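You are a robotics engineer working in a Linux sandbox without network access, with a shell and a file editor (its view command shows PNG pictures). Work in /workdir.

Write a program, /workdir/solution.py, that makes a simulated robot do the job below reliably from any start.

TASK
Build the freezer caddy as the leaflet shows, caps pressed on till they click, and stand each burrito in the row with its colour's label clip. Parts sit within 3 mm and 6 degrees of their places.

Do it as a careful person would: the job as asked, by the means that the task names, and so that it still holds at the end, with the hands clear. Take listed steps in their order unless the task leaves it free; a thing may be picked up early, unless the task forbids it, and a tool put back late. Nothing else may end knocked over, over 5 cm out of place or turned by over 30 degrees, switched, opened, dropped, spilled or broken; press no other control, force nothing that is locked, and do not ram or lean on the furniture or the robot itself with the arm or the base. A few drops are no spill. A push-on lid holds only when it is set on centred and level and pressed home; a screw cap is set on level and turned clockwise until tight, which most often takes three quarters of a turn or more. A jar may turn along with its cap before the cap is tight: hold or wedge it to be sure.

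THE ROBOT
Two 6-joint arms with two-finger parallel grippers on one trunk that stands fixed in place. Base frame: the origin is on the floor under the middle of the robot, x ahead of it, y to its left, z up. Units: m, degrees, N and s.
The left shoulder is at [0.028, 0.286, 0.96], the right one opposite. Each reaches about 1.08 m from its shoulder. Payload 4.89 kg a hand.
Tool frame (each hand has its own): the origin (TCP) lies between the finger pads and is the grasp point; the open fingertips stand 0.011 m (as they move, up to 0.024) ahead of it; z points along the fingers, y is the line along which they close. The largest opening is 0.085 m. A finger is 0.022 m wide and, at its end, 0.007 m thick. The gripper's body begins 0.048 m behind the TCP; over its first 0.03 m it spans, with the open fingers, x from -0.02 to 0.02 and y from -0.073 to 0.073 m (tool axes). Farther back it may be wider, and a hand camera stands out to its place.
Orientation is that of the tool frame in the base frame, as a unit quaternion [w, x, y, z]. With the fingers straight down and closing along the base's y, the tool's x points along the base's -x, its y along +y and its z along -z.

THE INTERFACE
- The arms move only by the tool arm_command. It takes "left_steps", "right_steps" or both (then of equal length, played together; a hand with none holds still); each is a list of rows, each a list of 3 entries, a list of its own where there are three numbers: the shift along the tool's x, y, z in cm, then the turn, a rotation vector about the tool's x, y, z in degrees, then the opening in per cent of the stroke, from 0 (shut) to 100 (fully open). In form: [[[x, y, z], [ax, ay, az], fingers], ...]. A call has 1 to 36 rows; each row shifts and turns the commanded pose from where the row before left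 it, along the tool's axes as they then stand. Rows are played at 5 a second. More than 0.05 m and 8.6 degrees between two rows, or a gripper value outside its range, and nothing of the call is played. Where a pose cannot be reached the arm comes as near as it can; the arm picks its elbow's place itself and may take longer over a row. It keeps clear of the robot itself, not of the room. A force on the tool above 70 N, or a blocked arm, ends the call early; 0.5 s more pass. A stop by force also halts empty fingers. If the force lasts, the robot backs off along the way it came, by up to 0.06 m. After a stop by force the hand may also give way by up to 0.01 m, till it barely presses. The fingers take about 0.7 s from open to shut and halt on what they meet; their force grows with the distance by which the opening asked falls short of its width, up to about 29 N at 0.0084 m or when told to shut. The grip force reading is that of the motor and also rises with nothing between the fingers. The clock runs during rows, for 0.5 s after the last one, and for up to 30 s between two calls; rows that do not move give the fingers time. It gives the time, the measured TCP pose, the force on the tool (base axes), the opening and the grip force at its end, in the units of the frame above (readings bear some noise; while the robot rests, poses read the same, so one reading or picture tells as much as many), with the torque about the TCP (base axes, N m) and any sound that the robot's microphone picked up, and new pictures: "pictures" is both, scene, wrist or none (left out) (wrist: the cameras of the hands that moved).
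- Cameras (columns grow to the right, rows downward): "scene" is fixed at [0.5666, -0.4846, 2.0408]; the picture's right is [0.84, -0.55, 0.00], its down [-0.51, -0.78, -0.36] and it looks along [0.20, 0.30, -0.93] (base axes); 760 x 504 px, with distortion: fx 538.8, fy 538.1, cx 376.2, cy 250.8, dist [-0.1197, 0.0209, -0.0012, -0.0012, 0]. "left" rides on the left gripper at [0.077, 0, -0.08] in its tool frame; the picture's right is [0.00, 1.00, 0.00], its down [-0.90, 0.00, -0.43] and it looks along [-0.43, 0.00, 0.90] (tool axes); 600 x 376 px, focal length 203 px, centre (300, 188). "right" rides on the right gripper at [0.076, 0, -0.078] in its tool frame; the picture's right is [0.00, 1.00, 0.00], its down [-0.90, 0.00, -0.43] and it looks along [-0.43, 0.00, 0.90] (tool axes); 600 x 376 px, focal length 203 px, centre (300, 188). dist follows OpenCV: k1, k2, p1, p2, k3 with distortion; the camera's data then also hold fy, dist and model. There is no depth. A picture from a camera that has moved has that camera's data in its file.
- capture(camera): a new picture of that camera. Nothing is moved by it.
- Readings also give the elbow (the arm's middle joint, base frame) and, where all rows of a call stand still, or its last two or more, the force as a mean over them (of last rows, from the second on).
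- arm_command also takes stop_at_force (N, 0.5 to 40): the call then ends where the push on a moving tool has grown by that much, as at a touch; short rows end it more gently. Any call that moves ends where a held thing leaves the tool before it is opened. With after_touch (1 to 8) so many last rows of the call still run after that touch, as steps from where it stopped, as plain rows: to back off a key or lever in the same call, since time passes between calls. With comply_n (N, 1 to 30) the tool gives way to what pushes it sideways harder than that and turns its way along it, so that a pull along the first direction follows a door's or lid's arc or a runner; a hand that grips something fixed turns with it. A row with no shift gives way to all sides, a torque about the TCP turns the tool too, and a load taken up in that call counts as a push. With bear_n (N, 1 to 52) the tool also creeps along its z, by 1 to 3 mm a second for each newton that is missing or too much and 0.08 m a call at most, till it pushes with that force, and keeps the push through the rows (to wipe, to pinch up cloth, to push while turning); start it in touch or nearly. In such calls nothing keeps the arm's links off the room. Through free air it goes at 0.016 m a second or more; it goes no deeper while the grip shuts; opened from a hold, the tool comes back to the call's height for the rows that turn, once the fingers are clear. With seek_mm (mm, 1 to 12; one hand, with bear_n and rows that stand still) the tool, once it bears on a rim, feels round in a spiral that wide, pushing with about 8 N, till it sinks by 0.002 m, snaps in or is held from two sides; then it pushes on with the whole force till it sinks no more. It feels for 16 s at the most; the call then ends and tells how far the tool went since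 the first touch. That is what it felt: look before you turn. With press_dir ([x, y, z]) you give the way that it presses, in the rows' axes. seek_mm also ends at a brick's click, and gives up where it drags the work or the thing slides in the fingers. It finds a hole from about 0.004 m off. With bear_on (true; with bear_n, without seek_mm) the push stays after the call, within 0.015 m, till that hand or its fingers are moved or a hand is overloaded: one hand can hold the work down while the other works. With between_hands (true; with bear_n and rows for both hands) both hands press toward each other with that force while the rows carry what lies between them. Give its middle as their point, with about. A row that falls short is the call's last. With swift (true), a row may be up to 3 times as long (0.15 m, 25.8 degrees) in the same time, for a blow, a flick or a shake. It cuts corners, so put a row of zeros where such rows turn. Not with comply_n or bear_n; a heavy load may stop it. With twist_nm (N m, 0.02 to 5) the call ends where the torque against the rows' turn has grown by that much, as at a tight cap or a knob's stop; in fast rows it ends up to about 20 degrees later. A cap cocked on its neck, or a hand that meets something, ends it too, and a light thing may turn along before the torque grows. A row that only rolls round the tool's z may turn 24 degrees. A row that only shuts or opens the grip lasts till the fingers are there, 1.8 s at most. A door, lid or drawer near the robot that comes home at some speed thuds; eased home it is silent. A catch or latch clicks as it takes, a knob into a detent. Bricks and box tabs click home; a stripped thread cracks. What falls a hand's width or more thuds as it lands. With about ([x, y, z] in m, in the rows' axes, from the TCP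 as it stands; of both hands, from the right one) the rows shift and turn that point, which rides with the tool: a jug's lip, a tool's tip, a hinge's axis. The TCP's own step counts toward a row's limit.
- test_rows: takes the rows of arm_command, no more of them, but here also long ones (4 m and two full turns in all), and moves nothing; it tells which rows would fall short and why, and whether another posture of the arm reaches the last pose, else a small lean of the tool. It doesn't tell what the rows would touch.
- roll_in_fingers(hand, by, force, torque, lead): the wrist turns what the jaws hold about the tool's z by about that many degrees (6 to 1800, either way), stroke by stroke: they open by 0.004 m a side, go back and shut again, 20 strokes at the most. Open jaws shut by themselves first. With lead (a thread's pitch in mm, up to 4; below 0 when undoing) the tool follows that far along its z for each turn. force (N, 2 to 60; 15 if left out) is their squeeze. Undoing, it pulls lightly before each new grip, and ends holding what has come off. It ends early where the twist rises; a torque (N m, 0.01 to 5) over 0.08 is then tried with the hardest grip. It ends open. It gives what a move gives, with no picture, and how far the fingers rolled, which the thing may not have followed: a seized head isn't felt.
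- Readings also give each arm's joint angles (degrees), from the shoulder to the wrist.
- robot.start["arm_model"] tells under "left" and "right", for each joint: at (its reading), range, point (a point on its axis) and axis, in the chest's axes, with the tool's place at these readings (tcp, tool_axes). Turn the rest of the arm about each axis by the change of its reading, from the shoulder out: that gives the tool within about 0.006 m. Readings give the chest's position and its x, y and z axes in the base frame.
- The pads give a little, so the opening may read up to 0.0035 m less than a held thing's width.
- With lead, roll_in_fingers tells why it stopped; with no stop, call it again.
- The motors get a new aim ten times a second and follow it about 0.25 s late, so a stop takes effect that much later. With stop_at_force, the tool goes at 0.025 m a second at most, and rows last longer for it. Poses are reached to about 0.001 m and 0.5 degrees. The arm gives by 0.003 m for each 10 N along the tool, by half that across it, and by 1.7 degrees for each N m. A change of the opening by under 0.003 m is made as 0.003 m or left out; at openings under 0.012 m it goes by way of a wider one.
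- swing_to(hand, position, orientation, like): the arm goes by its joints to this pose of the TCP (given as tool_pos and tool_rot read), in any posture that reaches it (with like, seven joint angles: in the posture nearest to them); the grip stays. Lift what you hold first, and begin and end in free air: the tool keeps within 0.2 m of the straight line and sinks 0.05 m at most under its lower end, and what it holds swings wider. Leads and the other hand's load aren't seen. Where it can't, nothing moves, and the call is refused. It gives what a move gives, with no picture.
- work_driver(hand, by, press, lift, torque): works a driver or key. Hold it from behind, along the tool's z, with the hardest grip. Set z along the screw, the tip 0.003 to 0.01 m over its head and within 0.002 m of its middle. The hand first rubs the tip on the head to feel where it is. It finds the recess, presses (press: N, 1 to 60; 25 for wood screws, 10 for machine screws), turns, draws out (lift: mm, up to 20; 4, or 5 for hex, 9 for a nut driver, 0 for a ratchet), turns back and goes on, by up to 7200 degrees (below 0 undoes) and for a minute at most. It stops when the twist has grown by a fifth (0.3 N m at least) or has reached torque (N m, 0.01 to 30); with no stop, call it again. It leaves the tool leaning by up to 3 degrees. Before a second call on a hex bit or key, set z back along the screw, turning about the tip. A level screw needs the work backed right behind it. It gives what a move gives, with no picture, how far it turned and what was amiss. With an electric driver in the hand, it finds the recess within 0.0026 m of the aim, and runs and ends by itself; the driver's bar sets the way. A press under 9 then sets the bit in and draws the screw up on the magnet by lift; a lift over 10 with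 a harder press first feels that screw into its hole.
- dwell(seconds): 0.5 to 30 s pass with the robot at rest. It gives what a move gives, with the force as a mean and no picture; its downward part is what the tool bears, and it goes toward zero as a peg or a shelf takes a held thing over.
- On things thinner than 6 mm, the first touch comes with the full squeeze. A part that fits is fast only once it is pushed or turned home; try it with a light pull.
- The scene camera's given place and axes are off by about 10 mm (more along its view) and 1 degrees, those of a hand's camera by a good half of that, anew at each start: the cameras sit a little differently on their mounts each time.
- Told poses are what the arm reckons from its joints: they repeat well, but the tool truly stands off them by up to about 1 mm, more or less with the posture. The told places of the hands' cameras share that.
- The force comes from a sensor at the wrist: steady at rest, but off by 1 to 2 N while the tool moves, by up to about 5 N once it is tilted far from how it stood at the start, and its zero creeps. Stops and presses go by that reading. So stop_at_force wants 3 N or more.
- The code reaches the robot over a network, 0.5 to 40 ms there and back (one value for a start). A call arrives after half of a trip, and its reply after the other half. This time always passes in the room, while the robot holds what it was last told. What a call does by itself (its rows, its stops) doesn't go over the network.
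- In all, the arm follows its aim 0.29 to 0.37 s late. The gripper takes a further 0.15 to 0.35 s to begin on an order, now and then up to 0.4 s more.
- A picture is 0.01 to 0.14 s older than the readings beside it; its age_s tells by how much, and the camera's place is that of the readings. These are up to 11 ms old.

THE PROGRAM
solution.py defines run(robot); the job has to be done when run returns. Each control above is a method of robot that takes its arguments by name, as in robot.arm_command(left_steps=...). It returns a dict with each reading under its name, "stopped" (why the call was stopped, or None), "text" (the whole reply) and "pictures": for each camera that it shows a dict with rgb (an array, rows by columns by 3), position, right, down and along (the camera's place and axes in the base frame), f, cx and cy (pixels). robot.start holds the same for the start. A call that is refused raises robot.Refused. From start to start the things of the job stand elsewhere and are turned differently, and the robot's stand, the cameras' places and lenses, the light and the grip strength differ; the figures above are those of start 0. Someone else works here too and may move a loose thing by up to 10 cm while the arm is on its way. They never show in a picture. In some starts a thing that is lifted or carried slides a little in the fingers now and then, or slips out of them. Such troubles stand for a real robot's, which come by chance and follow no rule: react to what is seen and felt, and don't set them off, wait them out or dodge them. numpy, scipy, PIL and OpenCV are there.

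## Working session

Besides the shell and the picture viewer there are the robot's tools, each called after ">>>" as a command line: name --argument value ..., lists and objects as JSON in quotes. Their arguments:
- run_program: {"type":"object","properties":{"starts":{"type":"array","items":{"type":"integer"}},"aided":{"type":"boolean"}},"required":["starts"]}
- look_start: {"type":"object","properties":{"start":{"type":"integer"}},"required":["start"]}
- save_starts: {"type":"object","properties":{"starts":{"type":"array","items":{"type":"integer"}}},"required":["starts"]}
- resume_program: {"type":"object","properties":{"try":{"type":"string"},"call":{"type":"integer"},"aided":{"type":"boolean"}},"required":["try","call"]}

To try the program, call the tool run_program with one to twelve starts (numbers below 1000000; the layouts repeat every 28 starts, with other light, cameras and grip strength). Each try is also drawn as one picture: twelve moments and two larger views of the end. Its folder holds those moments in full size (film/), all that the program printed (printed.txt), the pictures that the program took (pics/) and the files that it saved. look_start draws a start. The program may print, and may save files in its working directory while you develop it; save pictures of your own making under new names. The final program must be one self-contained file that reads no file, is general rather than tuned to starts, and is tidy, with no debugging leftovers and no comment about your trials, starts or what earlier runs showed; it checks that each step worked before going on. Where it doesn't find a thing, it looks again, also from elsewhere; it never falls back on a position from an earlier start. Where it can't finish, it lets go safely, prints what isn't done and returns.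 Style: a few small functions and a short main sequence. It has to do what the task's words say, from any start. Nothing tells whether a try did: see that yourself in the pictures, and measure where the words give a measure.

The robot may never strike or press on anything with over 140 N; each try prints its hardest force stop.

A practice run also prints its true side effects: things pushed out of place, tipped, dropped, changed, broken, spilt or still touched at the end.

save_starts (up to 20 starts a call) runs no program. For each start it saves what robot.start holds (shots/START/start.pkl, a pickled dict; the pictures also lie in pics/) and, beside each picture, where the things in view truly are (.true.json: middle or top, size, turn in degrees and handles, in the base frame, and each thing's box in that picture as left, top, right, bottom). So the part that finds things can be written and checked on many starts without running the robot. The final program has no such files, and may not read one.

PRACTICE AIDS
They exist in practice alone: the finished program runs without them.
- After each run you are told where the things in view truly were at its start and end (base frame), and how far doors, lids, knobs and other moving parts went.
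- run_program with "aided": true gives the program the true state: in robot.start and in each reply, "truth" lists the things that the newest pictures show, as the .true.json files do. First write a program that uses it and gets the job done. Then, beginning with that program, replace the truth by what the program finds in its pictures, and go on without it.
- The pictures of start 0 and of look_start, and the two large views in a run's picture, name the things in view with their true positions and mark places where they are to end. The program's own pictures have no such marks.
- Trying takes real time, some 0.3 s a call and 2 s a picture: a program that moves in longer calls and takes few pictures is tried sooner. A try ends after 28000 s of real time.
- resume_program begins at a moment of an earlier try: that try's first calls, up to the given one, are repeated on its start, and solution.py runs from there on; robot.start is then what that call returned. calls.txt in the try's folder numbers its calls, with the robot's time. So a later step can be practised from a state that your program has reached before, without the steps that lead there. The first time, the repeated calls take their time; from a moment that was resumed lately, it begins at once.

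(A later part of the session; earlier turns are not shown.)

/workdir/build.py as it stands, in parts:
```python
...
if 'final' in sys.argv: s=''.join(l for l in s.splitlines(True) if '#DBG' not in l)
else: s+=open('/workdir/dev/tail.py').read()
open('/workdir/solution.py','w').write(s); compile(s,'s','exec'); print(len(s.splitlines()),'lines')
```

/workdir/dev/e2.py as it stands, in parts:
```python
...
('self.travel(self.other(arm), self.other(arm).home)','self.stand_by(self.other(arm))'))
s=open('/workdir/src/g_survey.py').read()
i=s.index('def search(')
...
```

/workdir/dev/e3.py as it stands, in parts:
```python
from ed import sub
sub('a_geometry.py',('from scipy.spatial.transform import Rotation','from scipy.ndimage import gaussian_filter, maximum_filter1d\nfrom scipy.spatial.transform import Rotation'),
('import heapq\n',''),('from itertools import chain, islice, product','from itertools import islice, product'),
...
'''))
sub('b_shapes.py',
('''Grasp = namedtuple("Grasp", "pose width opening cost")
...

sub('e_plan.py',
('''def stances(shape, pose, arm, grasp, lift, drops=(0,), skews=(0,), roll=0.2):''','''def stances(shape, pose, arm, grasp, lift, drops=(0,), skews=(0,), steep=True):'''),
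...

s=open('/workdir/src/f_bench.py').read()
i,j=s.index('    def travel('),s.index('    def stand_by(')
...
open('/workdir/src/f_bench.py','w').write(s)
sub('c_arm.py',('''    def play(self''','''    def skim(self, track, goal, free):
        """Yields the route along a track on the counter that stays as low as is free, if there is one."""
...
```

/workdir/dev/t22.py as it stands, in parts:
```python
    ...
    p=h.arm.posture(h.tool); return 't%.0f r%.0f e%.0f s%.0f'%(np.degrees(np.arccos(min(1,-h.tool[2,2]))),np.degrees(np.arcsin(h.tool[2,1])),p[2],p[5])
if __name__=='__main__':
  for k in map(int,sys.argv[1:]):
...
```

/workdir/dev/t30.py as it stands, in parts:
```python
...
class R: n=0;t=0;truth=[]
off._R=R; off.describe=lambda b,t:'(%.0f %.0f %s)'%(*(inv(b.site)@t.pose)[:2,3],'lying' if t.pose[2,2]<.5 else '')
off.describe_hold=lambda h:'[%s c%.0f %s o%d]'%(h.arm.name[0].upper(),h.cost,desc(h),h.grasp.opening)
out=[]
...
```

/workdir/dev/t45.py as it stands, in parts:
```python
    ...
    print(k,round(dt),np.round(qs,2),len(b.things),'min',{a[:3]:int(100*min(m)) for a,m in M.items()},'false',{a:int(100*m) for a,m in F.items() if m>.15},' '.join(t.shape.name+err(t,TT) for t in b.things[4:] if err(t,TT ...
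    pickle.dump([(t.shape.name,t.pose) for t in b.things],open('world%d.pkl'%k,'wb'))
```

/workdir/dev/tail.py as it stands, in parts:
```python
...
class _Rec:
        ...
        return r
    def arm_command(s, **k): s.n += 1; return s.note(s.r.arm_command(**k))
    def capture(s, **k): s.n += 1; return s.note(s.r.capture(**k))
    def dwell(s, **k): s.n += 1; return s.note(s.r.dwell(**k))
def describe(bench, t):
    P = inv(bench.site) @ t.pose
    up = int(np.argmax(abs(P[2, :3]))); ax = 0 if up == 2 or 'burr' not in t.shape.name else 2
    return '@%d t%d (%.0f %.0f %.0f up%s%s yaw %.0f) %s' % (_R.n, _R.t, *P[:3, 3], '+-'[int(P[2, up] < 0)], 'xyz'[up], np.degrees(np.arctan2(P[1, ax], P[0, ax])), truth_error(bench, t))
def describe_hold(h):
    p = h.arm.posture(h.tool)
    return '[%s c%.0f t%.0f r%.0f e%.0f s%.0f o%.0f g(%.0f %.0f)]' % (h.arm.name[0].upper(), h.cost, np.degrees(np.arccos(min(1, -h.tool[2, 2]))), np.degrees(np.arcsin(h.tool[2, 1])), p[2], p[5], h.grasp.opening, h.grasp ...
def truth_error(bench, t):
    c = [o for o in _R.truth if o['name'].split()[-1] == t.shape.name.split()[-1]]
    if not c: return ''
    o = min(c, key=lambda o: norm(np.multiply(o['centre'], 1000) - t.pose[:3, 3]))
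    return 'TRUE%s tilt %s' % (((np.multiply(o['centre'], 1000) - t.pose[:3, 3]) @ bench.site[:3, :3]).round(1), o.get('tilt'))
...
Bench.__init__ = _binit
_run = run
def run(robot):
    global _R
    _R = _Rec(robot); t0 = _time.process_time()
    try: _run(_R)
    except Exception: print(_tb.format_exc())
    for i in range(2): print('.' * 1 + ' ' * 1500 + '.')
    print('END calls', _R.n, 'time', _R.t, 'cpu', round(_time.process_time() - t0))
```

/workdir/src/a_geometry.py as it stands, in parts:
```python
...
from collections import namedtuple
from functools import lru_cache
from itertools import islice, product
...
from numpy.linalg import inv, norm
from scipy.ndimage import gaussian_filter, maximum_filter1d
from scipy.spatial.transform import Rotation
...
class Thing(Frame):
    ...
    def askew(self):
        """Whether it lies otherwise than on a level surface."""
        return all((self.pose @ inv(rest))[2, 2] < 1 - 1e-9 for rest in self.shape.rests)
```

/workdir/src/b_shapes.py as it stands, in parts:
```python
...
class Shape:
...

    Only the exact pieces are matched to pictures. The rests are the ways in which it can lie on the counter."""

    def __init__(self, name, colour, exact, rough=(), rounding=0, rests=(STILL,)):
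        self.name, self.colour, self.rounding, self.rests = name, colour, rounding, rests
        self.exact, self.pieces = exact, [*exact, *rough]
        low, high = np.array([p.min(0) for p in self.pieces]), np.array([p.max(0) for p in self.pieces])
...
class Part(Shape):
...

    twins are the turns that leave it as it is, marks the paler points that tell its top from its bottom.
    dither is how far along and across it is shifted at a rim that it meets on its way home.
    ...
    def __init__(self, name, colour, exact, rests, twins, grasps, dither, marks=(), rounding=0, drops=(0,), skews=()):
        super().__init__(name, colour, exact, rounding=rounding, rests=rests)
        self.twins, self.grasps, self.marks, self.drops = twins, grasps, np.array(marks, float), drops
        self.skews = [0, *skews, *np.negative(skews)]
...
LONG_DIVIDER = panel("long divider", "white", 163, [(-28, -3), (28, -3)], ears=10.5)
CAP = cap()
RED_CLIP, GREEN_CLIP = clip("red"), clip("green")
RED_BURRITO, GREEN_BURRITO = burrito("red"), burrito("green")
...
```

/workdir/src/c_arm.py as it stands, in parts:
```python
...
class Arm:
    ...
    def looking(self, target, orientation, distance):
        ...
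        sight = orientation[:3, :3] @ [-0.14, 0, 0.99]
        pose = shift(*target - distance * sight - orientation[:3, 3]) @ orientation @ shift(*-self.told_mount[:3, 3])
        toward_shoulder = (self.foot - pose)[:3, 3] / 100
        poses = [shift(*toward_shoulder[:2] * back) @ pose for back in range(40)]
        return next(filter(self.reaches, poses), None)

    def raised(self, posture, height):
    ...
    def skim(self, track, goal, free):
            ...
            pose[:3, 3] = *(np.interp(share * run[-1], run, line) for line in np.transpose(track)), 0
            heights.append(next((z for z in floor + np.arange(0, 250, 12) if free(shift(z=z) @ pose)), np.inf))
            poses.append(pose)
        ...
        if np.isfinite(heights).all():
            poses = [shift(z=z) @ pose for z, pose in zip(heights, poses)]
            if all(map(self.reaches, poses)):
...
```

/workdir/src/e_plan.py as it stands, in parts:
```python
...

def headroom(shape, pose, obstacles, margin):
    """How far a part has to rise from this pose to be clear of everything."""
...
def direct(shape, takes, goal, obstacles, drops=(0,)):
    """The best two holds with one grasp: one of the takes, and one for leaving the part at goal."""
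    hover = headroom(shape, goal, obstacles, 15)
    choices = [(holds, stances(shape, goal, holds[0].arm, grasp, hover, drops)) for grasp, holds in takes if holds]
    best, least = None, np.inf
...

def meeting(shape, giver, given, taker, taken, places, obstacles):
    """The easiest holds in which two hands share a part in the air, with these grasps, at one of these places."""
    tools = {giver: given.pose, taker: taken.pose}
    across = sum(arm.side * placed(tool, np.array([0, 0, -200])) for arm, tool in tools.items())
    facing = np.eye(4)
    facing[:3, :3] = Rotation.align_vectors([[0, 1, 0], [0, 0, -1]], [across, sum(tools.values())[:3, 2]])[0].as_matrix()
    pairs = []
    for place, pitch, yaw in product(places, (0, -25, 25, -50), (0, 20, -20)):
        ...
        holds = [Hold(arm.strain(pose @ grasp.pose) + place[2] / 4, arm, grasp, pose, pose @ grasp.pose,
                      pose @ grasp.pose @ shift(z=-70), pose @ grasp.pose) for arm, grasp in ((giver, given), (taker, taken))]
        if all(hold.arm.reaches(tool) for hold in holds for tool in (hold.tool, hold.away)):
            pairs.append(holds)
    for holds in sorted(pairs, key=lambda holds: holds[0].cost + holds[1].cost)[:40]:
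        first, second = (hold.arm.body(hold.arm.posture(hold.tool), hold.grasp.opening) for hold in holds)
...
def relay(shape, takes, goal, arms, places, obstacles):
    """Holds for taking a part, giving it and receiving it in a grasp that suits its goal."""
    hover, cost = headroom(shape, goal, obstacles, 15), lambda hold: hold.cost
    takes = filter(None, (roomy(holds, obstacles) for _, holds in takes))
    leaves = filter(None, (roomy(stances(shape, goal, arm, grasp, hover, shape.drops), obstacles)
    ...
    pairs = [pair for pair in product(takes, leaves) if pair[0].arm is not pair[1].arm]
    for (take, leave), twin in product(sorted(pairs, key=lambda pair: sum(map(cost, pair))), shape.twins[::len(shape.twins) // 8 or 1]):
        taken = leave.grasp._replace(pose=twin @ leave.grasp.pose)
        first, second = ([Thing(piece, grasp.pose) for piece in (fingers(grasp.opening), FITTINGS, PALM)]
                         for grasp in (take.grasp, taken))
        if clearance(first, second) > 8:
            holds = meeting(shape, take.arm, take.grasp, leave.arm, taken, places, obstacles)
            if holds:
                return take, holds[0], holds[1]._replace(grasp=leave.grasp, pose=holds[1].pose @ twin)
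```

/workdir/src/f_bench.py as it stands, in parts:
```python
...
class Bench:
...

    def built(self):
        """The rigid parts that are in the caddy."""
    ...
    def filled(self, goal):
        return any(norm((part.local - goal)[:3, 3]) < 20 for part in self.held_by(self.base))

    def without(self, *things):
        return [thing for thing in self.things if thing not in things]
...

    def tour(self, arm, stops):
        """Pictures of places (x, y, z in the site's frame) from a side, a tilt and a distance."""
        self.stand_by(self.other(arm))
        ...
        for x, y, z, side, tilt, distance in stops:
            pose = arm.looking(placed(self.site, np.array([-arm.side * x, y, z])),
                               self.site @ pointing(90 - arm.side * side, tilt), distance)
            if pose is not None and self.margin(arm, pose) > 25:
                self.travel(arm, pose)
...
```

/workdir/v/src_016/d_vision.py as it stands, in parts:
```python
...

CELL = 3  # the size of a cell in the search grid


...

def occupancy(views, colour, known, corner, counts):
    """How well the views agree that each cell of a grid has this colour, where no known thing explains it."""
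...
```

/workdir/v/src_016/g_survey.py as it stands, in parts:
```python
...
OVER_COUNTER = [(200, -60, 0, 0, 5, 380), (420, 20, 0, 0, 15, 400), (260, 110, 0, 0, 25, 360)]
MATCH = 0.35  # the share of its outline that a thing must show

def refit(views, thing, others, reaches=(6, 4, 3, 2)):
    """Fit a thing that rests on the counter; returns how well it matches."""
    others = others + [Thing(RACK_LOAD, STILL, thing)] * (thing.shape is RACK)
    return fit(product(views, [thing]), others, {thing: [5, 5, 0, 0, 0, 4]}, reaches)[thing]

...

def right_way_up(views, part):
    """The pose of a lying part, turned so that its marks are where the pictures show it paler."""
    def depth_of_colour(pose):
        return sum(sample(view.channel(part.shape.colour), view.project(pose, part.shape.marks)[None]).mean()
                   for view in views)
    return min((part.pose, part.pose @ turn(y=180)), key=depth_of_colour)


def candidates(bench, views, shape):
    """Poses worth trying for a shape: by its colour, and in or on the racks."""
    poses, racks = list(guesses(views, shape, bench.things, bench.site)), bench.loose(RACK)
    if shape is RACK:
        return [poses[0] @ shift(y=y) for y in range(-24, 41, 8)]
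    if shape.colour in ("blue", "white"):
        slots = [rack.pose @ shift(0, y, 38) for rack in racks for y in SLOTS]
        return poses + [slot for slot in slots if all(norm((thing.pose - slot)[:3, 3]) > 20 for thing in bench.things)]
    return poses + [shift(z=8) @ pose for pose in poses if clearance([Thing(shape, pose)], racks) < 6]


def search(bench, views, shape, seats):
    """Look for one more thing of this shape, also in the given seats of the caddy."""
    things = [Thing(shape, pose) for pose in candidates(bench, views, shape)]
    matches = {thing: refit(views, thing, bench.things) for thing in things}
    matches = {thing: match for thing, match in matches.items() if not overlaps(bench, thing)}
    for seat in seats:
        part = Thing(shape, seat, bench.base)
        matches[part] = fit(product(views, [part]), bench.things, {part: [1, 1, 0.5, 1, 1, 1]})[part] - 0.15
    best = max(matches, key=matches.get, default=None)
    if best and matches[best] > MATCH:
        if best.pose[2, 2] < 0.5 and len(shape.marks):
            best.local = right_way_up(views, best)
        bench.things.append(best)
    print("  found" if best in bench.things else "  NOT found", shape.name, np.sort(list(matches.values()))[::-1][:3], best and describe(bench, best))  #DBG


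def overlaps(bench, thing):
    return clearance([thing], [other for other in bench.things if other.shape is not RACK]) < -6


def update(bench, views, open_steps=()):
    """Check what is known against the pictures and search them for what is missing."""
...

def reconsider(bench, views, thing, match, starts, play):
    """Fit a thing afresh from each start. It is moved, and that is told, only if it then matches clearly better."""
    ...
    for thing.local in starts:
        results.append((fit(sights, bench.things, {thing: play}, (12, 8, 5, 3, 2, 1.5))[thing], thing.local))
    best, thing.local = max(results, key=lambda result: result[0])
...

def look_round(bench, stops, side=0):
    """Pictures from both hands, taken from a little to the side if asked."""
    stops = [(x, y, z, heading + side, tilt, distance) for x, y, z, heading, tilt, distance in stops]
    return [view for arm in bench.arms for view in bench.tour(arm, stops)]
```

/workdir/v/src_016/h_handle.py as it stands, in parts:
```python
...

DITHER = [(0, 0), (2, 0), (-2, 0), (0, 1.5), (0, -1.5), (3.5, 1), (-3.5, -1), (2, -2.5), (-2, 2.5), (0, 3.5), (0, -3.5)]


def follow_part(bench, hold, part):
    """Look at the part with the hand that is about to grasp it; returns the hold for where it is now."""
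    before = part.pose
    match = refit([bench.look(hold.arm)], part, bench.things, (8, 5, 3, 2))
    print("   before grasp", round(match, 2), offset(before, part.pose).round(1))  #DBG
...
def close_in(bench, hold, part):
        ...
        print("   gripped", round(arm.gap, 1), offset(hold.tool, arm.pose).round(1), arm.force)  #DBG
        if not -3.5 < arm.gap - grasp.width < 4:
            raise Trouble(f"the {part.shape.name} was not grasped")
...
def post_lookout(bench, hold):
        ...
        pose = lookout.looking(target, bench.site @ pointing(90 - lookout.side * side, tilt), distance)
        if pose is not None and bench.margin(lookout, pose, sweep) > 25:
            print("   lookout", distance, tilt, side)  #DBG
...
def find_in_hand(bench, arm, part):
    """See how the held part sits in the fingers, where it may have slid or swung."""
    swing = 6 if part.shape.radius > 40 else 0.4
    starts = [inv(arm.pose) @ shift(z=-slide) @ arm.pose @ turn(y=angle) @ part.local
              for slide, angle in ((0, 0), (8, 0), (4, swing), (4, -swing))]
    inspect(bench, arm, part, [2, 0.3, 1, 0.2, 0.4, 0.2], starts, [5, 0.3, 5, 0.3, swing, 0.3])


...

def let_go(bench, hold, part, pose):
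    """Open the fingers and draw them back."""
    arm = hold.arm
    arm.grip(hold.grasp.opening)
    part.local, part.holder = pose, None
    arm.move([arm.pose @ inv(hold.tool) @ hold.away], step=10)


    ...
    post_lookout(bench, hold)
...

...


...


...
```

```bash
cd /workdir && cat > dev/e4.py <<'E'
from ed import sub
sub('a_geometry.py',('''        return all((self.pose @ inv(rest))[2, 2] < 1 - 1e-9 for rest in self.shape.rests)
''','''        ups = [(twin @ inv(rest))[:3, 2] for twin, rest in product(self.shape.twins, self.shape.rests)]
        return (ups @ self.pose[2, :3]).max() < 1 - 1e-9
'''),('gaussian_filter, maximum_filter1d','gaussian_filter, maximum_filter, maximum_filter1d'))
sub('b_shapes.py',
('''    Only the exact pieces are matched to pictures. The rests are the ways in which it can lie on the counter."""

    def __init__(self, name, colour, exact, rough=(), rounding=0, rests=(STILL,)):
        self.name, self.colour, self.rounding, self.rests = name, colour, rounding, rests
''','''    Only the exact pieces are matched to pictures. The rests are the ways in which it can lie on the counter,
    the twins the turns that leave it as it is."""

    def __init__(self, name, colour, exact, rough=(), rounding=0, rests=(STILL,), twins=(STILL,)):
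        self.name, self.colour, self.rounding, self.rests, self.twins = name, colour, rounding, rests, twins
'''),
('    twins are the turns that leave it as it is, marks the paler','    marks are the paler'),
('rounding=rounding, rests=rests)','rounding=rounding, rests=rests, twins=twins)'),
('self.twins, self.grasps, self.marks, self.drops = twins, grasps,','self.grasps, self.marks, self.drops = grasps,'))
sub('e_plan.py',('''    for (take, leave), twin in product(sorted(pairs, key=lambda pair: sum(map(cost, pair))), shape.twins[::len(shape.twins) // 8 or 1]):
        taken = leave.grasp._replace(pose=twin @ leave.grasp.pose)
        first, second = ([Thing(piece, grasp.pose) for piece in (fingers(grasp.opening), FITTINGS, PALM)]
                         for grasp in (take.grasp, taken))
        if clearance(first, second) > 8:
            holds = meeting(shape, take.arm, take.grasp, leave.arm, taken, places, obstacles)
            if holds:
                return take, holds[0], holds[1]._replace(grasp=leave.grasp, pose=holds[1].pose @ twin)
''','''    hand = lambda grasp, twin: [Thing(piece, twin @ grasp.pose) for piece in (fingers(grasp.opening), FITTINGS, PALM)]
    apart = ((take, leave, twin) for take, leave in sorted(pairs, key=lambda pair: pair[0].cost + pair[1].cost)
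             for twin in shape.twins if clearance(hand(take.grasp, STILL), hand(leave.grasp, twin)) > 8)
    for take, leave, twin in islice(apart, 40):
        holds = meeting(shape, {take.arm: take.grasp, leave.arm: leave.grasp._replace(pose=twin @ leave.grasp.pose)},
                        places, obstacles)
        if holds:
            return take, holds[0], holds[1]._replace(grasp=leave.grasp)
'''),
('    hover, cost = headroom(shape, goal, obstacles, 15), lambda hold: hold.cost\n','    hover = headroom(shape, goal, obstacles, 15)\n'),
('''def meeting(shape, giver, given, taker, taken, places, obstacles):''','def meeting(shape, grasps, places, obstacles):'),
('''    tools = {giver: given.pose, taker: taken.pose}
    across = sum(arm.side * placed(tool, np.array([0, 0, -200])) for arm, tool in tools.items())
    facing = np.eye(4)
    facing[:3, :3] = Rotation.align_vectors([[0, 1, 0], [0, 0, -1]], [across, sum(tools.values())[:3, 2]])[0].as_matrix()
''','''    across = sum(arm.side * placed(grasp.pose, np.array([0, 0, -200])) for arm, grasp in grasps.items())
    along = sum(grasp.pose[:3, 2] for grasp in grasps.values()) + 0.01
    facing = turn(*Rotation.align_vectors([[0, 1, 0], [0, 0, -1]], [across, along])[0].as_rotvec(degrees=True))
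'''),
('for arm, grasp in ((giver, given), (taker, taken))]','for arm, grasp in grasps.items()]'))

s=open('/workdir/src/d_vision.py').read()
s=s[:s.index('def occupancy(')]+'''def occupancy(views, colour, known, corner, levels):
    """How well the views agree that each cell of a grid has this colour, where no known thing explains it."""
    votes = np.zeros((levels, *GRID[::-1], 2), "f4")
    for view in views:
        like = view.likeness(colour)
        same = [thing for thing in known if thing.shape.colour in (colour, "paper", ALIKE.get(colour))] + view.robot_parts
        weight = np.maximum(like, 1 - view.cover(known)) * (1 - cv2.dilate(view.cover(same), np.ones((7, 7))))
        ballot = cv2.merge([like * weight, weight])
        lens = np.array([[view.focal, 0, view.centre[0]], [0, view.focal, view.centre[1]], [0, 0, 1]])
        to_picture = lens @ (inv(view.camera) @ corner)[:3] * [CELL, CELL, CELL, 1]
        for level, layer in enumerate(votes):
            plane = np.c_[to_picture[:, :2], to_picture[:, 2:] @ [level, 1]]
            layer += cv2.warpPerspective(ballot, plane, GRID, flags=cv2.INTER_LINEAR | cv2.WARP_INVERSE_MAP)
    return (votes[..., 0] / (votes[..., 1] + 0.2)) ** 2


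def probes(shape, rest, lowest=-np.inf, highest=np.inf):
    """Points in and beside a shape, with weights that count for and against it."""
    corners = placed(rest, shape.corners)
    low, high = np.maximum(corners.min(0) - 10, [-999, -999, lowest]), np.minimum(corners.max(0) + 10, [999, 999, highest])
    points = np.random.default_rng(0).uniform(low, high, (9000, 3))
    distance = shape.distance(placed(inv(rest), points))
    inside, around = points[distance < 0][:200], points[(distance > 4) & (distance < 10)][:200]
    return np.r_[inside, around], np.r_[np.full(len(inside), 1 / len(inside)), np.full(len(around), -0.6 / len(around))]


def guesses(views, shape, known, site):
    """For each way in which a shape can rest, where on the counter it fits the colours best."""
    corner = site @ GRID_CORNER
    volume = occupancy(views, shape.colour, known, corner, 23)
    for rest in shape.rests:
        points, weights = probes(shape, rest, 0, 66)
        inside = points[weights > 0]
        layer = volume[(inside[:12, 2] / CELL).astype(int)].mean(0)
        blur = inside[:, :2].std(0).min() / CELL + 0.3
        promise = cv2.GaussianBlur(layer, (0, 0), blur) - cv2.GaussianBlur(layer, (0, 0), 3 * blur)
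        rows, columns = np.unravel_index(np.argsort(-promise, axis=None)[:1200], promise.shape)
        found = []
        for yaw in np.arange(-90, 90, 250 / shape.radius):
            x, y, z = (placed(turn(z=yaw), points) / CELL).round().astype(int).T
            cells = (z * GRID[1] + y + rows[:, None]) * GRID[0] + x + columns[:, None]
            scores = volume.take(cells, mode="clip") @ weights
            found.append((scores.max(), columns[scores.argmax()], rows[scores.argmax()], yaw))
        _, column, row, yaw = max(found)
        yield corner @ shift(column * CELL, row * CELL) @ turn(z=yaw) @ rest


def tumbles(views, shape, known, site):
    """Poses of any kind in which a shape fits the colours well, found by trial from where its colour gathers."""
    corner, random = site @ GRID_CORNER, np.random.default_rng(len(views))
    volume = np.pad(occupancy(views, shape.colour, known, corner, 55), 1).T
    points, weights = probes(shape, STILL)
    promise = gaussian_filter(volume, min(shape.radius / 12, 4))
    peaks = np.argwhere((promise == maximum_filter(promise, 13)) & (promise > promise.max() / 4))
    peaks = sorted(peaks, key=lambda cell: -promise[tuple(cell)])[:4]
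    found = []
    for cell in peaks * 5:
        best = np.r_[(cell - 1) * CELL, 0, 0, 0]
        for size in [1.5] + list(np.geomspace(0.6, 0.03, 11)):
            tries = best + random.normal(size=(400 if size > 1 else 100, 6)) * size * np.repeat([shape.radius / 5 + 3, 1], 3)
            turns = Rotation.from_rotvec(tries[:, 3:]).as_matrix()
            cells = ((turns @ points.T + tries[:, :3, None]) / CELL + 1.5).astype(int)
            scores = volume[tuple(np.clip(cells[:, i], 0, volume.shape[i] - 1) for i in range(3))] @ weights
            best = tries[scores.argmax()]
        found.append((scores.max(), corner @ shift(*best[:3]) @ turn(*np.degrees(best[3:]))))
    return [pose for _, pose in sorted(found, key=lambda pair: -pair[0])[:12]]
'''
s=s.replace('CELL = 3  # the size of a cell in the search grid\n','CELL, GRID, GRID_CORNER = 3, (440, 190), shift(-660, -225)  # the cells in which the counter is searched\n')
open('/workdir/src/d_vision.py','w').write(s)

sub('f_bench.py',('def tour(self, arm, stops):','def tour(self, arm, stops, centre=(0, 0, 0)):'),
('''        """Pictures of places (x, y, z in the site's frame) from''','''        """Pictures of places (outward, back and up from a centre in the site's frame) from'''),
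('np.array([-arm.side * x, y, z])),','np.add([-arm.side * x, y, z], centre)),'),
('''    def without(self''','''    def free_slots(self):
        """Where a panel could stand in a rack."""
        slots = [rack.pose @ shift(0, y, 38) for rack in self.loose(RACK) for y in SLOTS]
        return [slot for slot in slots if all(norm((thing.pose - slot)[:3, 3]) > 20 for thing in self.things)]

    def without(self'''))
s=open('/workdir/src/g_survey.py').read()
s=s[:s.index('def right_way_up(')]+'''def right_way_up(views, part):
    """The pose of a part, turned so that its marks are where the pictures show it paler."""
    def depth_of_colour(view, pose):
        marks = part.shape.marks * [1, np.sign((inv(pose) @ view.camera)[1, 3]), 1]
        return sample(view.channel(part.shape.colour), view.project(pose, marks)[None]).mean()
    return min((part.pose, part.pose @ turn(y=180)), key=lambda pose: sum(depth_of_colour(view, pose) for view in views))


def candidates(bench, views, shape):
    """Poses worth trying for a shape: by its colour, and in or on the racks."""
    poses = list(guesses(views, shape, bench.things, bench.site))
    if shape is RACK:
        return [poses[0] @ shift(y=y) for y in range(-24, 41, 8)]
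    if shape in PANELS:
        return poses + bench.free_slots()
    return poses + [shift(z=8) @ pose for pose in poses if clearance([Thing(shape, pose)], bench.loose(RACK)) < 6]


def search(bench, views, shape, anyhow):
    """Look for one more thing of this shape. After trouble it may lie anyhow, or have fallen into its place."""
    things = [Thing(shape, pose) for pose in candidates(bench, views, shape)]
    matches = {thing: refit(views, thing, bench.things) for thing in things}
    if anyhow and shape is not RACK:
        for thing in (Thing(shape, pose) for pose in tumbles(views, shape, bench.things, bench.site)):
            matches[thing] = refit(views, thing, bench.things, (12, 8, 6, 4, 3, 2)) - 0.08
        for part in (Thing(shape, goal, bench.base) for kind, goal in STEPS if kind is shape and not bench.filled(goal)):
            matches[part] = fit(product(views, [part]), bench.things, {part: [1, 1, 0.5, 1, 1, 1]})[part]
    solid = [thing for thing in bench.things if thing.shape is not RACK]
    best = max(matches, key=lambda thing: matches[thing] - (not thing.holder and clearance([thing], solid) < -6))
    if matches[best] > MATCH and (best.holder or clearance([best], solid) >= -6):
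        if len(shape.marks) and (anyhow or best.pose[2, 2] < 0.5) and not best.holder:
            best.local = right_way_up(views, best)
        bench.things.append(best)
    print("  found" if best in bench.things else "  NOT found", "again" * anyhow, shape.name, np.sort(list(matches.values()))[::-1][:4], "askew" * int(best.askew), describe(bench, best))  #DBG


def update(bench, views, anyhow=False):
    """Check what is known against the pictures and search them for what is missing; returns what is newly found."""
    for thing in bench.held_by(None):
        if thing.shape in SEARCH_ORDER and refit(views, thing, bench.things) < MATCH + 0.1:
            print("  lost", thing.shape.name, describe(bench, thing))  #DBG
            bench.things.remove(thing)
    known = len(bench.things)
    for shape in dict.fromkeys(SEARCH_ORDER):
        for _ in range(SEARCH_ORDER.count(shape) - sum(thing.shape is shape for thing in bench.things)):
            search(bench, views, shape, anyhow)
    return bench.things[known:]


'''+s[s.index('def reconsider('):]
open('/workdir/src/g_survey.py','w').write(s)
sub('g_survey.py',
('''    """Fit a thing that rests on the counter; returns how well it matches."""
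''','''    """Fit a thing that lies about or is held; returns how well it matches."""
    play = [4, 0.5, 4, 1, 4, 0.5] if thing.holder else [4, 4, 3, 3, 3, 3] if thing.askew else [5, 5, 0, 0, 0, 4]
'''),('{thing: [5, 5, 0, 0, 0, 4]}','{thing: play}'),
('MATCH = 0.35 ','CLOSE_UP = [(0, 0, 0, 0, 15, 210), (0, 0, 0, 80, 35, 210), (0, 0, 0, -50, 35, 210)]\nMATCH = 0.35 '),
('def look_round(bench, stops, side=0):','def look_round(bench, stops, side=0, centre=(0, 0, 0)):'),
('for view in bench.tour(arm, stops)]','for view in bench.tour(arm, stops, centre)]'))
sub('b_shapes.py',('CAP = cap()\n','PANELS = SIDE_PANEL, END_PANEL, SHORT_DIVIDER, LONG_DIVIDER\nCAP = cap()\n'))

s=open('/workdir/src/h_handle.py').read()
s=s[:s.index('def free_spots(')]+'''def free_spots(bench, part):
    """Other poses in which a part could rest, the handiest first."""
    shape, obstacles = part.shape, bench.without(part)[1:]
    if shape in PANELS:
        return bench.free_slots()

    def cost(place):
        space = min(thing.shape.distance(placed(inv(thing.pose) @ place, np.array([[0, 0, 20]])))[0] for thing in obstacles)
        return place[0, 3] + norm((place - part.pose)[:2, 3]) + 6 * max(shape.radius + 60 - space, 0)

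    places = sorted((bench.site @ shift(x, y) for x in range(-440, 441, 40) for y in range(-120, 121, 40)), key=cost)
    spots = (place @ turn(z=yaw) @ rest for place, rest, yaw in product(places[:24:2], shape.rests, range(0, 360, 30)))
    return (spot for spot in spots if clearance([Thing(shape, spot)], obstacles) > 15 and not within(spot, part.pose, 30, 20))


def put_down(bench, hold, part):
    arm = hold.arm
    bench.travel(arm, hold.above)
    arm.follow([shift(z=-15) @ hold.tool], step=2, stop_at_force=4.5)
    let_go(hold, part, hold.pose)
    match = refit([bench.look(arm)], part, bench.things, (14, 10, 6, 4, 2))
    print("   set down", round(match, 2), offset(hold.pose, part.pose).round(1), truth_error(bench, part))  #DBG
    if match < MATCH:
        raise Trouble(f"the {part.shape.name} did not stay where it was put")


def set_aside(bench, part, goal=None):
    """Move a part to a free spot, if asked to one from where it can be taken to a goal. Tells whether there is one."""
    shape, obstacles = part.shape, bench.without(part)
    takes = pickups(part, bench.arms, obstacles, shape.skews)

    def plans():
        for spot in free_spots(bench, part):
            then = [] if goal is None else direct(shape, pickups(Thing(shape, spot), bench.arms, obstacles), goal, obstacles, shape.drops)
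            now = then is not None and direct(shape, takes, spot, obstacles)
            if now:
                yield [*now, *then]

    plan = min(islice(plans(), 6), key=total_cost, default=None)
    if plan:
        print("MOVE", shape.name, describe(bench, part), "to", describe(bench, Thing(shape, plan[1].pose)), *map(describe_hold, plan))  #DBG
        take(bench, plan[0], part)
        put_down(bench, plan[1], part)
    return bool(plan)


def hand_over(bench, part, goal):
    """Pass a part from one hand to the other, into a grasp that suits its goal. Tells whether there is a way."""
    obstacles = bench.without(part)
    places = [placed(bench.site, np.array(place)) for place in product((-200, 0, 200), (-50,), (120, 170, 220))]
    plan = relay(part.shape, pickups(part, bench.arms, obstacles, part.shape.skews), goal, bench.arms, places, obstacles)
    if plan:
        print("PASS", part.shape.name, describe(bench, part), *map(describe_hold, plan), (inv(bench.site) @ plan[1].pose)[:3, 3])  #DBG
        first, give, receive = plan
        take(bench, first, part)
        bench.stand_by(receive.arm)
        bench.travel(give.arm, give.tool)
        close_in(bench, receive, part)
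        give.arm.grip(give.grasp.opening)
        give.arm.move([give.away], step=10)
        bench.stand_by(give.arm)
    return bool(plan)


def advance(bench, shape, goal):
    """Put a part of this shape into its place, or else where that can be done next."""
    target, loose = bench.base.pose @ goal, bench.loose(shape)
    parts = bench.loads() or [part for part in loose if part.askew] or loose
    if not parts:
        raise Trouble(f"no {shape.name} is in sight")
    for skews in ((0,), shape.skews[:5]):
        plans = {part: direct(shape, pickups(part, bench.arms, bench.without(part), skews), target,
                              bench.without(part), shape.drops) for part in parts}
        part = min(filter(plans.get, parts), key=lambda part: total_cost(plans[part]), default=None)
        if part:
            print(shape.name, describe(bench, part), *map(describe_hold, plans[part]))  #DBG
            take(bench, plans[part][0], part)
            return insert(bench, plans[part][1], part, goal)
    ways = (hand_over, set_aside) if shape in PANELS else (set_aside, hand_over)
    if not any(way(bench, part, target) for way in ways for part in parts):
        raise Trouble(f"the {shape.name} is out of reach")


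def recover(bench, side):
    """After trouble: feel what the hands still hold, lift them clear and look over everything again."""
    for arm in bench.arms:
        for part in bench.held_by(arm):
            if not arm.still_holds():
                bench.things.remove(part)
        if bench.margin(arm, arm.pose) < 8:
            arm.follow([shift(z=60) @ arm.pose], step=5, stop_at_force=8)
    views = look_round(bench, AROUND_BASE + OVER_COUNTER, side)
    relocate(bench, views)
    for thing in update(bench, views, anyhow=True):
        views += look_round(bench, CLOSE_UP, side, (inv(bench.site) @ thing.pose)[:3, 3])
        bench.things.remove(thing)
    update(bench, views, anyhow=True)


def install(bench, shape, goal):
    """Work at one step until its part is in place."""
    trouble, sides = None, [0, 35, -30, 15, 50]
    for _ in range(12):
        try:
            if trouble:
                recover(bench, sides.pop(0))
            if not bench.filled(goal):
                advance(bench, shape, goal)
            if bench.filled(goal):
                return
            trouble = None
        except Trouble as error:
            print("TROUBLE", error, "@%d" % _R.n)  #DBG
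            trouble = error
            if not sides:
                break
    raise trouble or Trouble(f"the {shape.name} is out of reach")


def withdraw(bench):
    """Put down whatever is still in hand and move the arms clear."""
    for part in bench.loads():
        with suppress(Trouble):
            set_aside(bench, part)
    for arm in bench.arms:
        with suppress(Trouble):
            for part in bench.held_by(arm):
                arm.follow([shift(z=-300) @ arm.pose], step=4, stop_at_force=5)
                arm.grip(arm.grasp.opening)
                part.attach(None)
                arm.follow([arm.pose @ shift(z=-60)], step=10)
            bench.stand_by(arm)


def run(robot):
    bench = Bench(robot)
    try:
        update(bench, find_base(bench) + look_round(bench, OVER_COUNTER))
        for shape, goal in STEPS:
            install(bench, shape, goal)
    except Trouble as trouble:
        missing = [shape.name for shape, goal in STEPS if not bench.filled(goal)]
        print(f"Stopped, as {trouble}. Not in place: {', '.join(missing)}.")
    withdraw(bench)
'''
open('/workdir/src/h_handle.py','w').write(s)
sub('a_geometry.py',('from functools','from contextlib import suppress\nfrom functools'))
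sub('f_bench.py',('''    def built(self''','''    def loads(self):
        return [thing for thing in self.things if thing.holder in self.arms]

    def built(self'''),
('''        return any(norm((part.local - goal)[:3, 3]) < 20 for part in self.held_by(self.base))''',
'''        return any(part.holder and norm((part.local - goal)[:3, 3]) < 20 for part in self.held_by(self.base))'''))
sub('e_plan.py',('def headroom(','''def total_cost(holds):
    return sum(hold.cost for hold in holds)


def headroom('''),
('key=lambda holds: holds[0].cost + holds[1].cost','key=total_cost'),('key=lambda pair: pair[0].cost + pair[1].cost','key=total_cost'))
sub('h_handle.py',
('''DITHER = [(0, 0), (2, 0), (-2, 0), (0, 1.5), (0, -1.5), (3.5, 1), (-3.5, -1), (2, -2.5), (-2, 2.5), (0, 3.5), (0, -3.5)]


''',''),('in DITHER','in part.shape.offsets'),
('match = refit([bench.look(hold.arm)], part','match = refit([bench.look(arm) for arm in (hold.arm, part.holder) if arm], part'),
('arm.gap - grasp.width < 4','arm.gap - grasp.width < 7'),
('''    swing = 6 if part.shape.radius > 40 else 0.4
    starts = [inv(arm.pose) @ shift(z=-slide) @ arm.pose @ turn(y=angle) @ part.local
              for slide, angle in ((0, 0), (8, 0), (4, swing), (4, -swing))]
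    inspect(bench, arm, part, [2, 0.3, 1, 0.2, 0.4, 0.2], starts, [5, 0.3, 5, 0.3, swing, 0.3])
''','''    swing, twist = 6 if part.shape.radius > 40 else 0.4, 4 if part.shape.rounding > 10 else 0.3
    starts = [inv(arm.pose) @ shift(z=-slide) @ arm.pose @ turn(y=swing * angle) @ part.local
              for slide, angle in product((0, 8, 16, 24), (0, 1.7, -1.7))]
    inspect(bench, arm, part, [2, 0.3, 1, 0.2, 0.4, 0.2], starts, [5, 0.3, 5, 0.3, swing, twist])
'''),
('''def let_go(bench, hold, part, pose):
    """Open the fingers and draw them back."""
    arm = hold.arm
    arm.grip(hold.grasp.opening)
    part.local, part.holder = pose, None
''','''def let_go(hold, part, local, holder=None):
    """Open the fingers and draw them back."""
    arm = hold.arm
    arm.grip(hold.grasp.opening)
    part.local, part.holder = local, holder
'''),
('''    arm.grip(hold.grasp.opening)
    part.local, part.holder = shift(z=(goal - release)[2, 3]) @ release, base
    arm.move([arm.pose @ inv(hold.tool) @ hold.away], step=10)
''','''    let_go(hold, part, shift(z=(goal - release)[2, 3]) @ release, base)
'''))
E
cd dev && python e4.py && cd .. && python build.py
cat > dev/t54.py <<'E'
import off
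from t22 import *
class R: n=0;t=0;truth=[]
off._R=R; off.describe=lambda b,t:'(%.0f %.0f %s)'%(*(inv(b.site)@t.pose)[:2,3],'lying' if t.pose[2,2]<.5 else '')
off.describe_hold=lambda h:'[%s c%.0f %s o%d]'%(h.arm.name[0].upper(),h.cost,desc(h),h.grasp.opening); off.truth_error=lambda *a:''
out=[]
def pr(*a):
    s=' '.join(map(str,a))
    if s.startswith(('MOVE','TROUBLE','PASS','ROUTE')) or sum(int(x.split()[0]) for x in s.split(' c')[1:] if x.split()[0].isdigit())>75: out.append(s)
off.print=pr
def move(a,poses,*k,**kw):
    if B.held_by(a) and len(poses)>2:
        P=np.array([(inv(B.site)@p)[:3,3] for p in poses]); ends=[(inv(B.site)@a.pose)[:3,3],P[-1]]
        if P[:,2].max()>max(e[2] for e in ends)+45 or P[:,1].min()<min(-110,*(e[1]-10 for e in ends)): pr('ROUTE',B.held_by(a)[0].shape.name,np.round(ends).tolist(),'zmax',P[:,2].max().round(),'ymin',P[:,1].min().round())
    a.pose=poses[-1]
def grip(a,o): a.opening=o; a.gap=o
Arm.move=Arm.follow=move; Arm.grip=grip; Arm.settle=lambda a,p:move(a,[p])
def close_in(b,h,p):
    a=h.arm; a.grip(min(a.opening,h.grasp.opening)); b.travel(a,h.away); a.pose=h.tool; a.gap=h.grasp.width; p.local,p.holder,a.grasp=inv(h.grasp.pose),a,h.grasp; return h
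def put_down(b,l,p): b.travel(l.arm,l.above); l.arm.pose=l.tool; let_go(l,p,l.pose)
def insert(b,h,p,g): b.travel(h.arm,h.above); post_lookout(b,h); h.arm.pose=h.tool; let_go(h,p,g,b.base)
def recover(b,s): raise Trouble('stop')
off.close_in,off.put_down,off.insert,off.recover=close_in,put_down,insert,recover
SH={s.name:s for s in [BASE,RACK,TOP,*SEARCH_ORDER]}
def setup(k):
    global B
    B=b=Bench(FakeRobot(k)); out.clear()
    if k in LOGS:
        W=pickle.load(open('world%d.pkl'%k,'rb')); b.things=[Thing(SH.get(n) or (LEAFLET,LEAFLET_FOOT)[i-2],P) for i,(n,P) in enumerate(W)]; b.base=b.things[1]
    else:
        b.base,T=scene(k); b.things=T[::-1]
    b.site=b.base.pose
    for a in b.arms: a.pose=a.home
    return b
if __name__=='__main__':
  for k in map(int,sys.argv[1:]):
    b=setup(k); t0=time.time()
    for s,g in STEPS:
        try: off.install(b,s,g)
        except Trouble: p=(b.loads()+b.loose(s))[0]; p.local,p.holder=g,b.base
    print(k,round(time.time()-t0),'\n    '.join(o for o in out if 'stop @' not in o),flush=True)
E
cd dev; export OMP_NUM_THREADS=1; (timeout 550 python t54.py 18 15 23 > ../v/o1.txt 2>&1 &  timeout 550 python t54.py 0 22 19 >../v/o2.txt 2>&1; wait); cat ../v/o1.txt ../v/o2.txt | cut -c1-260
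```

```text
1386 lines
18 50 PASS long divider (224 21 ) [R c48 t45 r0 e21 s102 o27] [R c276 t39 r-0 e29 s-96 o27] [L c277 t41 r-0 e97 s-77 o21] [-200.  -50.  120.]
    ROUTE long divider [[241.0, 19.0, 92.0], [-219.0, -49.0, 141.0]] zmax 251.0 ymin -95.0
    MOVE green clip (279 -186 lying) to (80 -120 lying) [R c21 t0 r0 e76 s120 o54] [R c15 t0 r0 e65 s8 o54] [L c48 t45 r-0 e61 s-129 o54] [L c48 t45 r0 e54 s37 o54]
    green clip (80 -120 lying) [L c48 t45 r-0 e61 s-129 o54] [L c48 t45 r0 e54 s37 o54]
    ROUTE green burrito [[346.0, -64.0, 39.0], [-56.0, 21.0, 194.0]] zmax 243.0 ymin -89.0
15 56 ROUTE long divider [[222.0, 30.0, 95.0], [3.0, 0.0, 148.0]] zmax 246.0 ymin -53.0
    MOVE red clip (77 -111 lying) to (80 -120 lying) [L c17 t0 r-0 e30 s46 o54] [L c20 t0 r-0 e32 s-101 o54] [L c47 t45 r-0 e33 s-88 o54] [L c43 t45 r0 e73 s43 o54]
    ROUTE red clip [[77.0, -111.0, 41.0], [80.0, -120.0, 50.0]] zmax 169.0 ymin -151.0
    red clip (80 -120 lying) [L c47 t45 r-0 e33 s-88 o54] [L c43 t45 r0 e73 s43 o54]
    ROUTE green burrito [[446.0, -127.0, 38.0], [-56.0, 22.0, 195.0]] zmax 242.0 ymin -127.0
23 57 long divider (227 31 ) [L c40 t35 r0 e25 s131 o21] [L c37 t35 r0 e78 s116 o21]
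    MOVE red clip (103 -155 lying) to (80 -120 lying) [L c17 t0 r-0 e49 s31 o54] [L c20 t0 r-0 e49 s-105 o54] [L c47 t45 r-0 e55 s-93 o54] [L c43 t45 r0 e84 s38 o54]
    red clip (80 -120 lying) [L c47 t45 r-0 e55 s-93 o54] [L c43 t45 r0 e84 s38 o54]
    MOVE green clip (328 112 ) to (320 80 ) [R c11 t30 r0 e39 s29 o22] [R c12 t30 r0 e32 s-48 o22] [R c23 t20 r0 e29 s47 o54] [R c25 t20 r0 e31 s-5 o54]
    ROUTE green burrito [[466.0, -128.0, 38.0], [-56.0, 22.0, 195.0]] zmax 242.0 ymin -128.0
0 48 ROUTE long divider [[219.0, 35.0, 95.0], [3.0, -0.0, 148.0]] zmax 246.0 ymin -53.0
    green burrito (423 145 lying) [R c146 t54 r-15 e26 s134 o85] [R c31 t37 r0 e65 s50 o52]
22 47 long divider (225 30 ) [L c41 t35 r0 e25 s131 o21] [L c37 t35 r0 e78 s116 o21]
    red clip (162 77 lying) [R c57 t35 r-0 e62 s-164 o54] [R c53 t55 r0 e95 s-4 o54]
    ROUTE green burrito [[438.0, -125.0, 37.0], [-56.0, 22.0, 195.0]] zmax 241.0 ymin -125.0
    green burrito (402 168 lying) [R c80 t47 r-15 e28 s136 o62] [R c38 t45 r0 e71 s27 o52]
19 46 long divider (225 30 ) [L c43 t45 r0 e31 s130 o21] [L c51 t45 r0 e77 s112 o21]
    ROUTE green burrito [[450.0, -119.0, 39.0], [-56.0, 21.0, 194.0]] zmax 243.0 ymin -119.0
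    green burrito (412 84 lying) [R c56 t47 r-15 e32 s120 o52] [R c38 t45 r0 e59 s25 o52]
```

```bash
cd /workdir && ls -l --time-style=full-iso runs/016_start*/{solution.py,printed.txt} | awk '{print $7,$9}'; ls -l --time-style=full-iso runs/016_start4/pics | awk 'NR%60==2{print $7,$9}'; ls -l --time-style=full-iso v/src_016/h_handle.py v/src_016pre/h_handle.py | awk '{print $7,$9}'
cat > dev/e5.py <<'E'
from ed import sub
sub('c_arm.py',
('''        pose = shift(*target - distance * sight - orientation[:3, 3]) @ orientation @ shift(*-self.told_mount[:3, 3])
        toward_shoulder = (self.foot - pose)[:3, 3] / 100
        poses = [shift(*toward_shoulder[:2] * back) @ pose for back in range(40)]
        return next(filter(self.reaches, poses), None)
''','''        camera = shift(*target - distance * sight - orientation[:3, 3]) @ orientation
        return self.drawn_in(camera @ shift(*-self.told_mount[:3, 3]))

    def drawn_in(self, pose):
        """The pose, brought toward the shoulder as far as is needed to reach it."""
        toward_shoulder = (self.foot - pose)[:2, 3] / 100
        return next(filter(self.reaches, (shift(*toward_shoulder * back) @ pose for back in range(40))), pose)
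'''),
('if free(shift(z=z) @ pose)), np.inf))','if free(self.drawn_in(shift(z=z) @ pose))), np.inf))'),
('poses = [shift(z=z) @ pose for z, pose in zip(heights, poses)]','poses = [self.drawn_in(shift(z=z) @ pose) for z, pose in zip(heights, poses)]'))
sub('f_bench.py',('if pose is not None and self.margin','if arm.reaches(pose) and self.margin'))
sub('h_handle.py',('if pose is not None and bench.margin','if lookout.reaches(pose) and bench.margin'))
s=open('/workdir/dev/tail.py').read()
s=s.replace('''    def arm_command(s, **k): s.n += 1; return s.note(s.r.arm_command(**k))
''','''    def arm_command(s, **k):
        s.n += 1
        if _D.get('now') and _D['now'][0] == _D.get('phase'):
            key = [a for a in k if a.endswith('_steps')][0]; rows = k[key]
            if rows[0][2] == 0 and len(rows) > 2:
                cut = max(int(_D['now'][1] * (len(rows) - 2 if _D['phase'] != 'lower' else 8)), 0); gap = (_B[0].arms[key[0] == 'r'].gap + 9) / .85
                tail = (rows[cut:cut + 3] + [[[0, 0, 0], [0, 0, 0], 0]] * 6)[:6]
                k = {key: rows[:cut][:30] + [[a, b, gap] for a, b, _ in tail]}
                r = s.note(s.r.arm_command(**k)); s.n += 1
                print('INJECT', _D.pop('now'), 'row', cut, 'of', len(rows), 'at', (inv(_B[0].site) @ np.r_[np.multiply(r[key[:-5] + 'tool_pos'], 1000), 1])[:3].round(), '@%d' % s.n)
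                r = s.note(s.r.arm_command(**{key: [[[0, 0, 0], [0, 0, 0], 0]] * 6})); r['stopped'] = 'the held thing left the tool'
                return r
        return s.note(s.r.arm_command(**k))
''')
s=s.replace('_run = run\n','''_D = {}
def _phased(f, name):
    def g(*a, **k):
        old = _D.get('phase'); _D['phase'] = name if name != 'carry' or a[0].held_by(a[1]) else None
        try: return f(*a, **k)
        finally: _D['phase'] = old
    return g
Bench.travel, take, lower = _phased(Bench.travel, 'carry'), _phased(take, 'lift'), _phased(lower, 'lower')
_install = install
def install(bench, shape, goal):
    i = [g is goal for _, g in STEPS].index(True)
    if i > _CFG.get('last', 99): return
    rng = np.random.default_rng([_R.seed, i, _CFG.get('seed', 0)]); _D.pop('now', None)
    if i in _CFG.get('drops', {}): _D['now'] = _CFG['drops'][i]
    elif rng.random() < _CFG.get('p', 0): _D['now'] = (str(rng.choice(['carry', 'lower', 'lift'], p=[.8, .1, .1])), round(rng.random(), 2))
    try: _install(bench, shape, goal)
    except Trouble as t:
        print('FAILED', i, shape.name, t, '@%d' % _R.n); _D['fails'] = _D.get('fails', 0) + 1
        if not _CFG.get('p') or _D['fails'] > 1 or bench.loads(): raise
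def _resume(robot):
    import base64
    class U(_pickle.Unpickler):
        def persistent_load(s, p): return None if p[0] == 'none' else fingers(p[1]) if p[0] == 'fingers' else globals()[p[1]]
    b = _B[0] = U(_io.BytesIO(base64.b64decode(_CFG['state']))).load()[2]; b.robot = robot
    for a in b.arms: a.robot = robot; a.read(robot.start)
    try:
        if _CFG.get('recover'): recover(b, 0)
        for shape, goal in STEPS: install(b, shape, goal)
    except Trouble as t: print('Stopped', t)
    withdraw(b)
_run = _resume if 'state' in _CFG else run
''')
s=s.replace("_R = _Rec(robot); t0","_R = _Rec(robot); _R.n = _CFG.get('n', 0); _R.seed = int(abs(robot.start['left_tool_pos'][0] * 1e4 + robot.start['right_tool_pos'][1] * 1e7)); t0")
s=s.replace("for i in range(2): print('.' * 1 + ' ' * 1500 + '.')","for i in range(2): print('.' * 1 + ' ' * 1500 + '.')")
open('/workdir/dev/tail.py','w').write(s)
open('/workdir/build.py','w').write('''import glob,sys,pickle,base64
s=''.join(open(f).read() for f in sorted(glob.glob('/workdir/src/*.py')))
if 'final' in sys.argv: s=''.join(l for l in s.splitlines(True) if '#DBG' not in l)
else:
    cfg=eval('dict(%s)'%','.join(sys.argv[1:]))
    if 'run' in cfg:
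        sys.path.insert(0,'/workdir/dev'); import st
        f=open(st.rundir(cfg['run'])+'/state.pkl','rb')
        while True:
            a=f.tell(); n=st.U(f).load()[0]
            if n==cfg['n']: b=f.tell(); f.seek(a); cfg['state']=base64.b64encode(f.read(b-a)); break
    s+='\\n_CFG = %r\\n'%cfg+open('/workdir/dev/tail.py').read()
    if cfg.get('p'): s=s.replace('[0, 35, -30, 15, 50]','[0, 35, -30]')
open('/workdir/solution.py','w').write(s); compile(s,'s','exec'); print(len(s.splitlines()),'lines')
''')
E
cd dev && python e5.py && cd .. && python build.py p=0.35 && cd dev && export OMP_NUM_THREADS=1; (timeout 550 python t54.py 15 > ../v/o1.txt 2>&1 &  timeout 550 python t54.py 0 >../v/o2.txt 2>&1; wait); cat ../v/o1.txt ../v/o2.txt | cut -c1-200
```

```text
03:01:00.031441262 runs/016_start15/printed.txt
02:44:13.135602827 runs/016_start15/solution.py
02:57:37.731432729 runs/016_start17/printed.txt
02:44:26.037433655 runs/016_start17/solution.py
02:57:33.583432554 runs/016_start2/printed.txt
02:44:13.308896800 runs/016_start2/solution.py
02:54:51.319425710 runs/016_start22/printed.txt
02:44:13.390194589 runs/016_start22/solution.py
02:56:18.131429372 runs/016_start23/printed.txt
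02:44:26.514459656 runs/016_start23/solution.py
02:55:48.063428104 runs/016_start4/printed.txt
02:44:13.168578010 runs/016_start4/solution.py
00:00:00.000000000 000_left.json
00:00:00.000000000 108_right.json
00:00:00.000000000 225_left.json
00:00:00.000000000 342_right.json
00:00:00.000000000 456_right.json
03:41:49.131827966 v/src_016/h_handle.py
02:32:54.647996735 v/src_016pre/h_handle.py
1433 lines
15 51 MOVE red clip (77 -111 lying) to (80 -120 lying) [L c17 t0 r-0 e30 s46 o54] [L c20 t0 r-0 e32 s-101 o54] [L c47 t45 r-0 e33 s-88 o54] [L c43 t45 r0 e73 s43 o54]
    ROUTE red clip [[77.0, -111.0, 41.0], [80.0, -120.0, 50.0]] zmax 125.0 ymin -124.0
    red clip (80 -120 lying) [L c47 t45 r-0 e33 s-88 o54] [L c43 t45 r0 e73 s43 o54]
0 43 green burrito (423 145 lying) [R c146 t54 r-15 e26 s134 o85] [R c31 t37 r0 e65 s50 o52]
```

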